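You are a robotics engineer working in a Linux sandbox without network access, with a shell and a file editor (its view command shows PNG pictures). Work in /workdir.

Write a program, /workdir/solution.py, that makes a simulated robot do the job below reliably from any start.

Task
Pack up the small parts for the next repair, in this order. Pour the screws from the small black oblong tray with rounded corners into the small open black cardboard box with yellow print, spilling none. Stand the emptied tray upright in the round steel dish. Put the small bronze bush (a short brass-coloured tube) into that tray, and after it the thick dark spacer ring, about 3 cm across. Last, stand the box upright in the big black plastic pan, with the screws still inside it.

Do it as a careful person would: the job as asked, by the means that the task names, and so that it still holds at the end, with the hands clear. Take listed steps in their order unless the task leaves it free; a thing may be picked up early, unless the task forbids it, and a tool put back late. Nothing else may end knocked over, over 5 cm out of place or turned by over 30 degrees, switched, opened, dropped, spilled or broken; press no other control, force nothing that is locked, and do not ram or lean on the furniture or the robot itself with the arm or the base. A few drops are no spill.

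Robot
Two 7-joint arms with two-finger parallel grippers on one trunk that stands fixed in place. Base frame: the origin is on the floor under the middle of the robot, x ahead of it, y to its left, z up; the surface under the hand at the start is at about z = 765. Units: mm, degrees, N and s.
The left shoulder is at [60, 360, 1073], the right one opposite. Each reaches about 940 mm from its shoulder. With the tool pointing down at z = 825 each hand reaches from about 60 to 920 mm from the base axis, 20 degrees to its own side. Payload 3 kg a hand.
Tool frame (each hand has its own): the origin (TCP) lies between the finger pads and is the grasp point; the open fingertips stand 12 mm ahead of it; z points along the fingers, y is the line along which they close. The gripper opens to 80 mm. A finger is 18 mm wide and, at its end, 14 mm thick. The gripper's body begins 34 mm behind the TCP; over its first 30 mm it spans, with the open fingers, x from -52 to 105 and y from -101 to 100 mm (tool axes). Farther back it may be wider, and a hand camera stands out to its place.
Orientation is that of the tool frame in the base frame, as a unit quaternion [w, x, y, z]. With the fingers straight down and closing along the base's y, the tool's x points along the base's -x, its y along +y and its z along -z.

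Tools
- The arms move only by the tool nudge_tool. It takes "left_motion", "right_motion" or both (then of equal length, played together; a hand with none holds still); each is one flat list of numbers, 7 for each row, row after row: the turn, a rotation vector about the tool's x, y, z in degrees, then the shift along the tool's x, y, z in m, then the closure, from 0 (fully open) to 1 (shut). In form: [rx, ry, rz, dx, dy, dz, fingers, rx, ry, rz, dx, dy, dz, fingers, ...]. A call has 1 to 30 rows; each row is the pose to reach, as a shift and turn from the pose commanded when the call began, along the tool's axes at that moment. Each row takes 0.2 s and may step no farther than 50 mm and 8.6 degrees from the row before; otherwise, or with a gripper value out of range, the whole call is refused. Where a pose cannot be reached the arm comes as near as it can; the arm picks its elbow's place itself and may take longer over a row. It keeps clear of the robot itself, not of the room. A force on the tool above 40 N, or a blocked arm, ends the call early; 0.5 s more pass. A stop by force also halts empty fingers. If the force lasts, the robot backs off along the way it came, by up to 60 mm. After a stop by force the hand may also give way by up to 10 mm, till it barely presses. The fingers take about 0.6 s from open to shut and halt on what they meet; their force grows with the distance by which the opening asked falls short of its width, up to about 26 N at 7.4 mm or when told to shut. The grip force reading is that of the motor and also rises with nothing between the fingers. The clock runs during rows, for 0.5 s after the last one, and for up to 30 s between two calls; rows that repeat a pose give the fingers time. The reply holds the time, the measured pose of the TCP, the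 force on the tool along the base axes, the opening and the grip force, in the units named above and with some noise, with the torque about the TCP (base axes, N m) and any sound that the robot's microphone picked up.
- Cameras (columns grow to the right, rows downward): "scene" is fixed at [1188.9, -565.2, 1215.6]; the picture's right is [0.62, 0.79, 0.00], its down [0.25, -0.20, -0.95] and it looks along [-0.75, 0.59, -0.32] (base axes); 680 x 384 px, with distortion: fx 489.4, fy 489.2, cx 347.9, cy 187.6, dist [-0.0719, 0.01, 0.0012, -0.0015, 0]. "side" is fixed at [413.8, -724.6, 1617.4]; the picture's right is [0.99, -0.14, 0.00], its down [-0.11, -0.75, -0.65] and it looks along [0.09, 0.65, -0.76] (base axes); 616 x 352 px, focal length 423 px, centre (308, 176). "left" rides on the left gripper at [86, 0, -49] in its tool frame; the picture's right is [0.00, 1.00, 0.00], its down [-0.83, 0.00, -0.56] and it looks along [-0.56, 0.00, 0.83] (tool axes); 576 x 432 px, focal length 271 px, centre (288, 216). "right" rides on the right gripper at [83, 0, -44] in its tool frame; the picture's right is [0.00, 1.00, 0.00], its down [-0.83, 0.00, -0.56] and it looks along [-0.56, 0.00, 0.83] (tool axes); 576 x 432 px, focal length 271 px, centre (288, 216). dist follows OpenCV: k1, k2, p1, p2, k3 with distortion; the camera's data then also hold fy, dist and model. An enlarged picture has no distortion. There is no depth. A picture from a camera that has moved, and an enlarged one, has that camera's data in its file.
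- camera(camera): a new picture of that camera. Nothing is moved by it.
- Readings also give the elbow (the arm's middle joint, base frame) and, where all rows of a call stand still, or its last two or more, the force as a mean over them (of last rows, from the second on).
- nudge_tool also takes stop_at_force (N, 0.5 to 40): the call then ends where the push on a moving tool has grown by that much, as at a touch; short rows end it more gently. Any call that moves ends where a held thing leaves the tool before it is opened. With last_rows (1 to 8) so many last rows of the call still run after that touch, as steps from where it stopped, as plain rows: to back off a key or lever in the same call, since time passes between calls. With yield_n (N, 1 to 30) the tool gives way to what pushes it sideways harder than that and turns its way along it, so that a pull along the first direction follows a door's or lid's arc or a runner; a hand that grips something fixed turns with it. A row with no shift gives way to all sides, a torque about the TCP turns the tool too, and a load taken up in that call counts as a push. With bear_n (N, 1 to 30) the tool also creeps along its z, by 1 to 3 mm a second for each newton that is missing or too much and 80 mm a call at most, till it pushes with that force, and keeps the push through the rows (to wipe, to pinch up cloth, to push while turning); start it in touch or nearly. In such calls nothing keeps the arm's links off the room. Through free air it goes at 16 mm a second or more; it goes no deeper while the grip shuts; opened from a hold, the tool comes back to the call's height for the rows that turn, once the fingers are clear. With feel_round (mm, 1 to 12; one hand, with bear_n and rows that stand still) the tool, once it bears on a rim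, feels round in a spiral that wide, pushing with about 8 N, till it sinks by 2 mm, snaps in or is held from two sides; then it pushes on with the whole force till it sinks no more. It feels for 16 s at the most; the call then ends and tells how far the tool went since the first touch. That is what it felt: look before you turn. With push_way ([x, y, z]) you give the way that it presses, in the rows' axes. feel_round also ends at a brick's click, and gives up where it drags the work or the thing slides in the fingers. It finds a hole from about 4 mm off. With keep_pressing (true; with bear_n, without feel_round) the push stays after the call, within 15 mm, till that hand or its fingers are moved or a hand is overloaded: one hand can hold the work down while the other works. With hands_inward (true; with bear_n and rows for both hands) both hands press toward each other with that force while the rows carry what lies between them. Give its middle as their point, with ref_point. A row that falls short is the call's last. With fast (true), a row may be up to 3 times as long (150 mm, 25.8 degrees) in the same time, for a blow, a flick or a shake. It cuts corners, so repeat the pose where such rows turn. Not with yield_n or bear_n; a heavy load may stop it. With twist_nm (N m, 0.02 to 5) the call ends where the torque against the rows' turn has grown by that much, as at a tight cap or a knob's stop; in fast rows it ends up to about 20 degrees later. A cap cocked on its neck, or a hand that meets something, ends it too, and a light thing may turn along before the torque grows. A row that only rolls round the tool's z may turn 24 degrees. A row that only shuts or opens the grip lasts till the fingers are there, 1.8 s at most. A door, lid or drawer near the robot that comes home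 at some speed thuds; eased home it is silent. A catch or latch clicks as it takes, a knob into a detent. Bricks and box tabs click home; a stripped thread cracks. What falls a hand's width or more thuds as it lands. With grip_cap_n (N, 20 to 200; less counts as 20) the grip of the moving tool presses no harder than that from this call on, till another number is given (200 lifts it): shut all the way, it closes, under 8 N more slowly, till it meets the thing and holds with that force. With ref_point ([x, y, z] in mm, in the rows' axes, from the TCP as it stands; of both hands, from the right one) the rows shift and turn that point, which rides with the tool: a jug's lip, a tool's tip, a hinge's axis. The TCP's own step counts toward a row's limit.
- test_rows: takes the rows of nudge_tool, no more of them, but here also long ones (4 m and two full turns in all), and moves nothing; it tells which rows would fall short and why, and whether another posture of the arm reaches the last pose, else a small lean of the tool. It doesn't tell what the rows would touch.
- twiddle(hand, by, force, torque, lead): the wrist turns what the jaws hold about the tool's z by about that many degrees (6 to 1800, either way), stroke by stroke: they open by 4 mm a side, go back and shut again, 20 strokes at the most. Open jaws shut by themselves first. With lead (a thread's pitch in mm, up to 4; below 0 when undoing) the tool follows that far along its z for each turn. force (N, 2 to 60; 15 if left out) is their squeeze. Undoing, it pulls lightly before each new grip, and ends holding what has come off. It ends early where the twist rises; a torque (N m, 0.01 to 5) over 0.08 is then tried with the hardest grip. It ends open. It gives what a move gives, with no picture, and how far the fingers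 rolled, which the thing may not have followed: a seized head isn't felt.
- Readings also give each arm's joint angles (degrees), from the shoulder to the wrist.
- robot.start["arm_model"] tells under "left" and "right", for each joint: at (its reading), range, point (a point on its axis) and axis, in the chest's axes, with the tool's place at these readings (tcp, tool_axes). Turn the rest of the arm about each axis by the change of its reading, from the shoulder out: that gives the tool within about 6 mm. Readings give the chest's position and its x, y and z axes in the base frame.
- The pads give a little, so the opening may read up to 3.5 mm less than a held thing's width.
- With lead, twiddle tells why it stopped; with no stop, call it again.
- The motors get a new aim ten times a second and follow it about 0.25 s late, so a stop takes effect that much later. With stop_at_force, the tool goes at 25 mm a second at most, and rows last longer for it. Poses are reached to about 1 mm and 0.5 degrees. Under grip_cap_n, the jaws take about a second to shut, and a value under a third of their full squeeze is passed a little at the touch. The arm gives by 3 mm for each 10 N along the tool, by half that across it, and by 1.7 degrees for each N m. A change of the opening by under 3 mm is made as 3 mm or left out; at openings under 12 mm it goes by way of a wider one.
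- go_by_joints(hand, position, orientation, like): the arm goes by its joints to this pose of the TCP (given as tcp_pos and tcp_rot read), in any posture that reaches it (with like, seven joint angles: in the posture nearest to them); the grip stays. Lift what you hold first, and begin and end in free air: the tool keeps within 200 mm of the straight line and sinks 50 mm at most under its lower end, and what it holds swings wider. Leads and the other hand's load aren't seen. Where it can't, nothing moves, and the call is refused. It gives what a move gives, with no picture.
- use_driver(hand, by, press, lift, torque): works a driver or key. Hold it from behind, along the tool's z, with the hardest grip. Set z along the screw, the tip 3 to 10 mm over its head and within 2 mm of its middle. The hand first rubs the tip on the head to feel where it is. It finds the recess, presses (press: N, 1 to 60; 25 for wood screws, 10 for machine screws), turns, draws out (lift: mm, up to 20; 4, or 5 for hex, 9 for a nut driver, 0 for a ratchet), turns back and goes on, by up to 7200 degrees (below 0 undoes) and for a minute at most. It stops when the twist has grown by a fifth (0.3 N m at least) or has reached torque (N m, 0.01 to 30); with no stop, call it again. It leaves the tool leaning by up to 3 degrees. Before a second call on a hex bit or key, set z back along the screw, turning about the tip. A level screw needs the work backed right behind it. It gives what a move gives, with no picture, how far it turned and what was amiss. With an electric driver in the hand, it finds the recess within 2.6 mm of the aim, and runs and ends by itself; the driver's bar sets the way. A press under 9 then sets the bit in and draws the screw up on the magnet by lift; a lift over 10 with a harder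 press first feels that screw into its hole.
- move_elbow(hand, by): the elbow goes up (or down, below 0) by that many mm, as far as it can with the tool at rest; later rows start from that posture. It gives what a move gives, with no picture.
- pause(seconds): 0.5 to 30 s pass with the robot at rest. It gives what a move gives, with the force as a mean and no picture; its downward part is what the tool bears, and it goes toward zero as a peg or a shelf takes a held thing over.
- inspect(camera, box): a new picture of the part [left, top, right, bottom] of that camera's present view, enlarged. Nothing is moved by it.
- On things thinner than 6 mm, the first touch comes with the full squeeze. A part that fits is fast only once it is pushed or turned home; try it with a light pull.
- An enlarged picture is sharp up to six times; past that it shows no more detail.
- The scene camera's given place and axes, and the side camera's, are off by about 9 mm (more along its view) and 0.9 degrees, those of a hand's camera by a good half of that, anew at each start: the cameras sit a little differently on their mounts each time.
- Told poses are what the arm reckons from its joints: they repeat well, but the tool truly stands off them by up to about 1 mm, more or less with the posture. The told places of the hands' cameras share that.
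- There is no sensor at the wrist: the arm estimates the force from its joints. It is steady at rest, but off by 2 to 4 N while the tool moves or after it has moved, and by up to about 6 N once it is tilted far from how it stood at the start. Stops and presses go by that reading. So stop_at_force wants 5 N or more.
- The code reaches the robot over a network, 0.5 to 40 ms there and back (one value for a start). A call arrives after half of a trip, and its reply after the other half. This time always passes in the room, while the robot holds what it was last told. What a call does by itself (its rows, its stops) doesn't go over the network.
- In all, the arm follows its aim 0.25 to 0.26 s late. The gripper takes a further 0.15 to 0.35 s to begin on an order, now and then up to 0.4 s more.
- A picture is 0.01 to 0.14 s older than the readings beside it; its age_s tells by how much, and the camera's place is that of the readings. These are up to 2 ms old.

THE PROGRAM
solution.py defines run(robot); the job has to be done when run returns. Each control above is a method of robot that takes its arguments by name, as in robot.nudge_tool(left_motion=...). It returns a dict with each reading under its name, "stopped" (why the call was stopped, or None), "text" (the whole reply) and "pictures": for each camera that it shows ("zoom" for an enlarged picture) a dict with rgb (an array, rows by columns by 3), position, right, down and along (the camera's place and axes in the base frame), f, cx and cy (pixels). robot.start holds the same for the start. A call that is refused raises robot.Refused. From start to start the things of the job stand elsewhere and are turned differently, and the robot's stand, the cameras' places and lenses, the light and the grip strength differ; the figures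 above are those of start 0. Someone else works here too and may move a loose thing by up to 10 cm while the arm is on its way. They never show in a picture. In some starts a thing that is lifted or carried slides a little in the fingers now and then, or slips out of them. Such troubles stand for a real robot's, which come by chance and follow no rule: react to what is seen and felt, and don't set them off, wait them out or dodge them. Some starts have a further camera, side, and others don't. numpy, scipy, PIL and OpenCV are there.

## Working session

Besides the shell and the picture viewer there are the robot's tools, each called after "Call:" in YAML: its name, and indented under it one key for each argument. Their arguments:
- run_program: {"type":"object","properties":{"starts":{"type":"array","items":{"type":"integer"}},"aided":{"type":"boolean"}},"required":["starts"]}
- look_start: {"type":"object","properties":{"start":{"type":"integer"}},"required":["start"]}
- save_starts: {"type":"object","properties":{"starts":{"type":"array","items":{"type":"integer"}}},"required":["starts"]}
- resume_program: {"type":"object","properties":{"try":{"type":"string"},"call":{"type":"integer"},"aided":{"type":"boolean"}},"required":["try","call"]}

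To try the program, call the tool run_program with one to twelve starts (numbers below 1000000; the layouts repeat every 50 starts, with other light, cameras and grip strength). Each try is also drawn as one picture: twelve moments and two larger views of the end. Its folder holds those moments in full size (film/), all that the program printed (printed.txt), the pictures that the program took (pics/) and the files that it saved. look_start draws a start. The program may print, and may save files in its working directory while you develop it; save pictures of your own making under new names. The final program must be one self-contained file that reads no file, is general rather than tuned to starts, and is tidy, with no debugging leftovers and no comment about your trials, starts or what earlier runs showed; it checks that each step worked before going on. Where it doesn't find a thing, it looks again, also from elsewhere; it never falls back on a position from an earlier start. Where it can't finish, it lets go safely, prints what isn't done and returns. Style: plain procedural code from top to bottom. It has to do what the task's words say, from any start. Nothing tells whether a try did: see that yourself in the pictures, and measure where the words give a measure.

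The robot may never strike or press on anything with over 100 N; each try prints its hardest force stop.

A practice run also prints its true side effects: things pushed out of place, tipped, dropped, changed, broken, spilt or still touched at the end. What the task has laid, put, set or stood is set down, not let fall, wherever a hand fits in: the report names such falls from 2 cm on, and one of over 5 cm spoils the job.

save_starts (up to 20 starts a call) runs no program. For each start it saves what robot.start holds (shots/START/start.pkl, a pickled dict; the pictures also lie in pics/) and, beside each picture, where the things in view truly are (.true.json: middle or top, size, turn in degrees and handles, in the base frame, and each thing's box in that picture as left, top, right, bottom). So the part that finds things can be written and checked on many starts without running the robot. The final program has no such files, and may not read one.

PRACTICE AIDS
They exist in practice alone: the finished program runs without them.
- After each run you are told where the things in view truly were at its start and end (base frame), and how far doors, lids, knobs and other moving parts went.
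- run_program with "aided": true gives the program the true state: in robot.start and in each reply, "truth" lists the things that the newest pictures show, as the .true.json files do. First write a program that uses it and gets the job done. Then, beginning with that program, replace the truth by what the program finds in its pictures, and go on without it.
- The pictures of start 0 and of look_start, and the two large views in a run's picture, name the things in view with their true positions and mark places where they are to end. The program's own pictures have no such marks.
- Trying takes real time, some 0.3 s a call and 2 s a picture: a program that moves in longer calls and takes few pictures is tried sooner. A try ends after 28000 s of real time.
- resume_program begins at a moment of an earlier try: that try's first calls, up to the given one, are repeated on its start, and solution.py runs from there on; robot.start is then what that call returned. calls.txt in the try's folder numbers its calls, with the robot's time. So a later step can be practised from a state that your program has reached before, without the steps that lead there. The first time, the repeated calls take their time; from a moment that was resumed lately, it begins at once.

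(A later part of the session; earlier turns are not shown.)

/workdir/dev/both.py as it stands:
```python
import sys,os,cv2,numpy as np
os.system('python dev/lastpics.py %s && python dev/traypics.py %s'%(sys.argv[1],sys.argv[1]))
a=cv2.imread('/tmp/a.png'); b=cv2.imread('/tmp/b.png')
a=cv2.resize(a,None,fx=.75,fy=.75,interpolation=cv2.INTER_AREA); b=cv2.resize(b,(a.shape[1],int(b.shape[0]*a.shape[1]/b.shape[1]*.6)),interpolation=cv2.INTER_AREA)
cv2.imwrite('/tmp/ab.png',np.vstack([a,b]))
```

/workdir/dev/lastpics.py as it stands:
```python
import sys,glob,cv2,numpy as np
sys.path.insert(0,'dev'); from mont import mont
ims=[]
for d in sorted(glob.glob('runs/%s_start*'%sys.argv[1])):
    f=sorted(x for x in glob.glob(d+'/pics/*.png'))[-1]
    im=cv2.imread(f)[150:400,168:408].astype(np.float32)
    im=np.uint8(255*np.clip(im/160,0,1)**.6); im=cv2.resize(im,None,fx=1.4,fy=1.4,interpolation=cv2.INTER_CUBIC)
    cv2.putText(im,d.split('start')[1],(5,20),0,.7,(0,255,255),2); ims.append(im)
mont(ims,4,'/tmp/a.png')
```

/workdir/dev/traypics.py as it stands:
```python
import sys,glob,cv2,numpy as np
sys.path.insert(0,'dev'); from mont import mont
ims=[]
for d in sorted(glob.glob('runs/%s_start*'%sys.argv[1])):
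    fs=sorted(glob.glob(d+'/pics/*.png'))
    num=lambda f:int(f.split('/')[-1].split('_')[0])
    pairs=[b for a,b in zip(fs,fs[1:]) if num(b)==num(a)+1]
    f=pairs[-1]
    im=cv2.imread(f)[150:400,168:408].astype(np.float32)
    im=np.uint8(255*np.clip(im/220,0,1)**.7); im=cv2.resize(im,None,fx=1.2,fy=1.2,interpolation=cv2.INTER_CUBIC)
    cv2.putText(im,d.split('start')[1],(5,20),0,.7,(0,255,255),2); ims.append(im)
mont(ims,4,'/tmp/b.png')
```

View /tmp/ab.png

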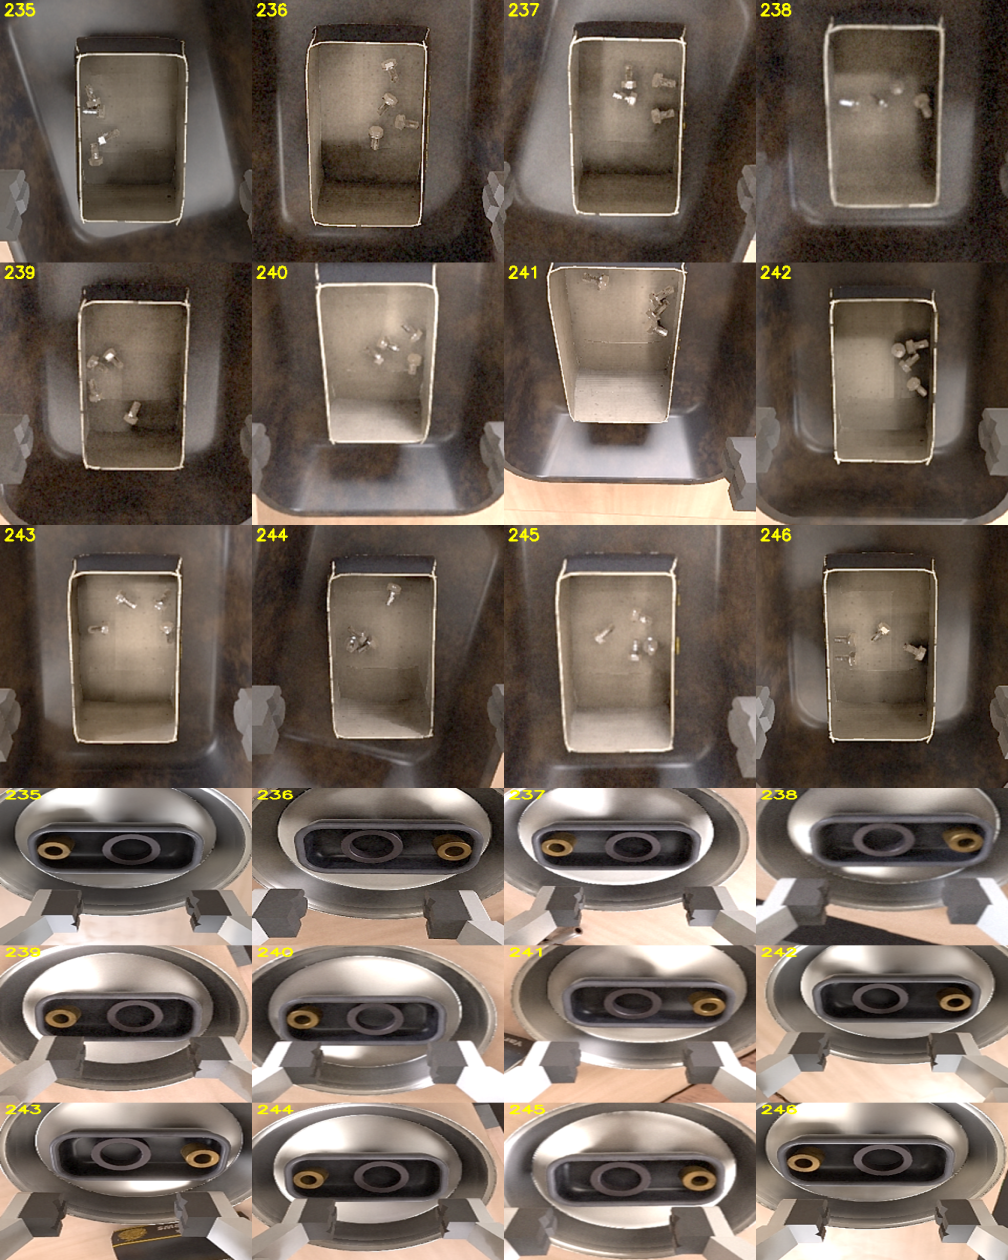

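Call:
run_program:
  starts: [247,248]

```text
start 247: the program ran to its end; ended at 270 s after 155 calls; force stops 0; side effects: none; picture: runs/041_start247/film.png
truly, at the start (base frame, mm): screw tray middle [900.0, 74.0, 776.0], turned -28.0 degrees; box of wood screws middle [470.0, -56.0, 786.0], turned -83.0 degrees; steel parts dish middle [342.0, 165.0, 781.0], turned -20.0 degrees; bronze bush middle [410.0, 41.0, 769.0], turned -64.0 degrees; spacer ring middle [297.0, 464.0, 766.0], turned -62.0 degrees; drain pan middle [413.0, -373.0, 789.0], turned -26.0 degrees; compressor shaft middle [626.0, 304.0, 878.0], turned to -0.0 degrees (shut 0.0, open 360.0); compressor middle [630.0, 311.0, 820.0], turned -90.0 degrees; socket wrench middle [584.0, 200.0, 768.0], turned 4.0 degrees; cold chisel middle [679.0, 233.0, 770.0], turned 1.0 degrees; hook pick middle [647.0, 169.0, 769.0], turned -32.0 degrees; 8 mm spanner middle [711.0, 174.0, 767.0], turned 147.0 degrees; wire scrap middle [595.0, 84.0, 766.0], turned -82.0 degrees; short socket middle [765.0, 211.0, 776.0], turned 5.0 degrees; extension bar middle [664.0, 44.0, 770.0], turned -164.0 degrees; clutch plate middle [794.0, 336.0, 775.0], turned -80.0 degrees
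truly, at the end (base frame, mm): screw tray middle [342.0, 166.0, 785.0], turned 80.0 degrees; box of wood screws middle [411.0, -371.0, 790.0], turned 154.0 degrees; steel parts dish middle [342.0, 165.0, 781.0], turned -20.0 degrees; bronze bush middle [336.0, 132.0, 787.0], turned -49.0 degrees; spacer ring middle [345.0, 175.0, 784.0], turned -91.0 degrees; drain pan middle [413.0, -373.0, 789.0], turned -26.0 degrees
truly, parts that move: compressor shaft turns from 0 (shut) to 360 (open) degrees: -0 at the start, -0 to -0 on the way, -0 at the end; puller left jaw turns from -8 (shut) to 30 (open) degrees: -0 at the start, -0 to -0 on the way, -0 at the end; puller tip slides from -50 (shut) to 20 (open) mm: -0 at the start, -0 to -0 on the way, -0 at the end; long nose pliers handle turns from 0 (shut) to 32 (open) degrees: 0 at the start, 0 to 0 on the way, 0 at the end; pulley bearing turns from 0 (shut) to 360 (open) degrees: -0 at the start, -0 to -0 on the way, -0 at the end; puller right jaw turns from -8 (shut) to 30 (open) degrees: -0 at the start, -0.1 to -0 on the way, -0.1 at the end; puller screw turns from 0 (shut) to 360 (open) degrees: -0 at the start, -0 to -0 on the way, -0 at the end; straight circlip pliers handle turns from 0 (shut) to 32 (open) degrees: 0 at the start, 0 to 0 on the way, 0 at the end
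The job is done.

start 248: the program ran to its end; ended at 302 s after 173 calls; force stops 0; side effects: none; picture: runs/041_start248/film.png
truly, at the start (base frame, mm): screw tray middle [850.0, 124.0, 776.0], turned -28.0 degrees; box of wood screws middle [419.0, -167.0, 786.0], turned 76.0 degrees; screw middle [825.0, 142.0, 772.0], turned 76.0 degrees; screw middle [838.0, 122.0, 772.0], turned -4.0 degrees; screw middle [858.0, 130.0, 772.0], turned 146.0 degrees; screw middle [874.0, 109.0, 772.0], turned 46.0 degrees; steel parts dish middle [352.0, 208.0, 781.0], turned 35.0 degrees; bronze bush middle [222.0, -40.0, 769.0], turned 68.0 degrees; spacer ring middle [294.0, 394.0, 766.0], turned 84.0 degrees; drain pan middle [430.0, -407.0, 789.0], turned 14.0 degrees; compressor shaft middle [576.0, 354.0, 878.0], turned to -0.0 degrees (shut 0.0, open 360.0); compressor middle [580.0, 361.0, 820.0], turned -90.0 degrees; cold chisel middle [629.0, 283.0, 770.0], turned 1.0 degrees; hook pick middle [597.0, 219.0, 769.0], turned -32.0 degrees; club hammer middle [669.0, -144.0, 780.0], turned 6.0 degrees; socket wrench middle [534.0, 250.0, 768.0], turned 4.0 degrees
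truly, at the end (base frame, mm): screw tray middle [353.0, 207.0, 785.0], turned 120.0 degrees; box of wood screws middle [427.0, -408.0, 790.0], turned 14.0 degrees; screw middle [403.0, -390.0, 770.0], turned -58.0 degrees; screw middle [446.0, -379.0, 770.0], turned 96.0 degrees; screw middle [425.0, -406.0, 770.0], turned -157.0 degrees; screw middle [450.0, -396.0, 770.0], turned 48.0 degrees; steel parts dish middle [352.0, 208.0, 781.0], turned 35.0 degrees; bronze bush middle [335.0, 237.0, 787.0], turned 42.0 degrees; spacer ring middle [356.0, 199.0, 784.0], turned 133.0 degrees; drain pan middle [430.0, -407.0, 789.0], turned 14.0 degrees
truly, parts that move: compressor shaft turns from 0 (shut) to 360 (open) degrees: -0 at the start, -0 to -0 on the way, -0 at the end; puller left jaw turns from -8 (shut) to 30 (open) degrees: -0 at the start, -0 to -0 on the way, -0 at the end; puller tip slides from -50 (shut) to 20 (open) mm: -0 at the start, -0 to -0 on the way, -0 at the end; puller screw turns from 0 (shut) to 360 (open) degrees: -0 at the start, -0 to -0 on the way, -0 at the end; puller right jaw turns from -8 (shut) to 30 (open) degrees: -0 at the start, -0 to -0 on the way, -0 at the end; long nose pliers handle turns from 0 (shut) to 32 (open) degrees: 0 at the start, 0 to 0 on the way, 0 at the end; pulley bearing turns from 0 (shut) to 360 (open) degrees: -0 at the start, -0 to -0 on the way, -0 at the end; straight circlip pliers handle turns from 0 (shut) to 32 (open) degrees: 0 at the start, 0 to 0 on the way, 0 at the end
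The job is done.
```

```bash
cd /workdir && python dev/both.py 041; cmp solution.py solution_v3.py && echo same; grep -c "truth" solution.py; grep -n "#" solution.py | grep -v -- "-----" | cut -c1-140; for r in 035 036 037 040 041; do grep -H Trouble runs/${r}_start*/printed.txt; done | sed 's#runs/##;s#/printed.txt##'
```

```text
same
0
26:# Where a hand's camera looks over the bench from: x, y, height, heading, lean.
31:# Where a loaded hand steps to see past its load: ahead, aside, up.
35:# The rim of each thing: length, width, corner radius, height over the foot, breadth.
45:# The least and the most that tones() may give for each thing.
57:# What each thing is to end in, how high over its foot that container's floor is, and how far
58:# a load's middle may be off the container's.
63:# The fingers' opening before the grasp and what they read once shut on the thing.
66:# Balls that cover the hand without its fingers, in the tool frame: x, y, z, radius.
311:            call('pause', seconds=1)  # Fingers that have lost their load take that long to shut.
035_start202:Trouble: the box has slipped out of the fingers.
035_start205:Trouble: the tray has slipped out of the fingers.
035_start205:Trouble: the fingers did not close on the tray.
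035_start209:Trouble: the box has slipped out of the fingers.
036_start211:Trouble: the box has been moved.
036_start215:Trouble: the tray has slipped out of the fingers.
036_start215:Trouble: the fingers did not close on the tray.
036_start218:Trouble: the box has slipped out of the fingers.
037_start224:Trouble: the tray has slipped out of the fingers.
037_start224:Trouble: the fingers did not close on the tray.
037_start231:Trouble: the box has slipped out of the fingers.
040_start241:Trouble: the tray has slipped out of the fingers.
040_start242:Trouble: the box has slipped out of the fingers.
040_start245:Trouble: the box has slipped out of the fingers.
```

View /tmp/ab.png

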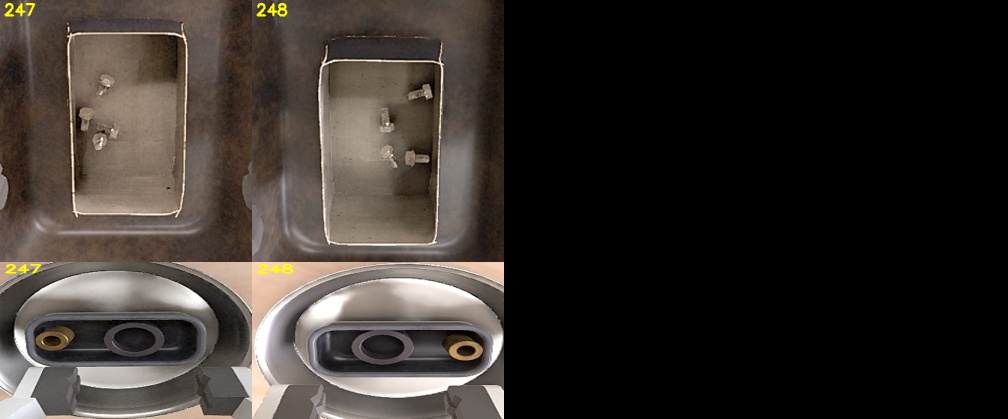

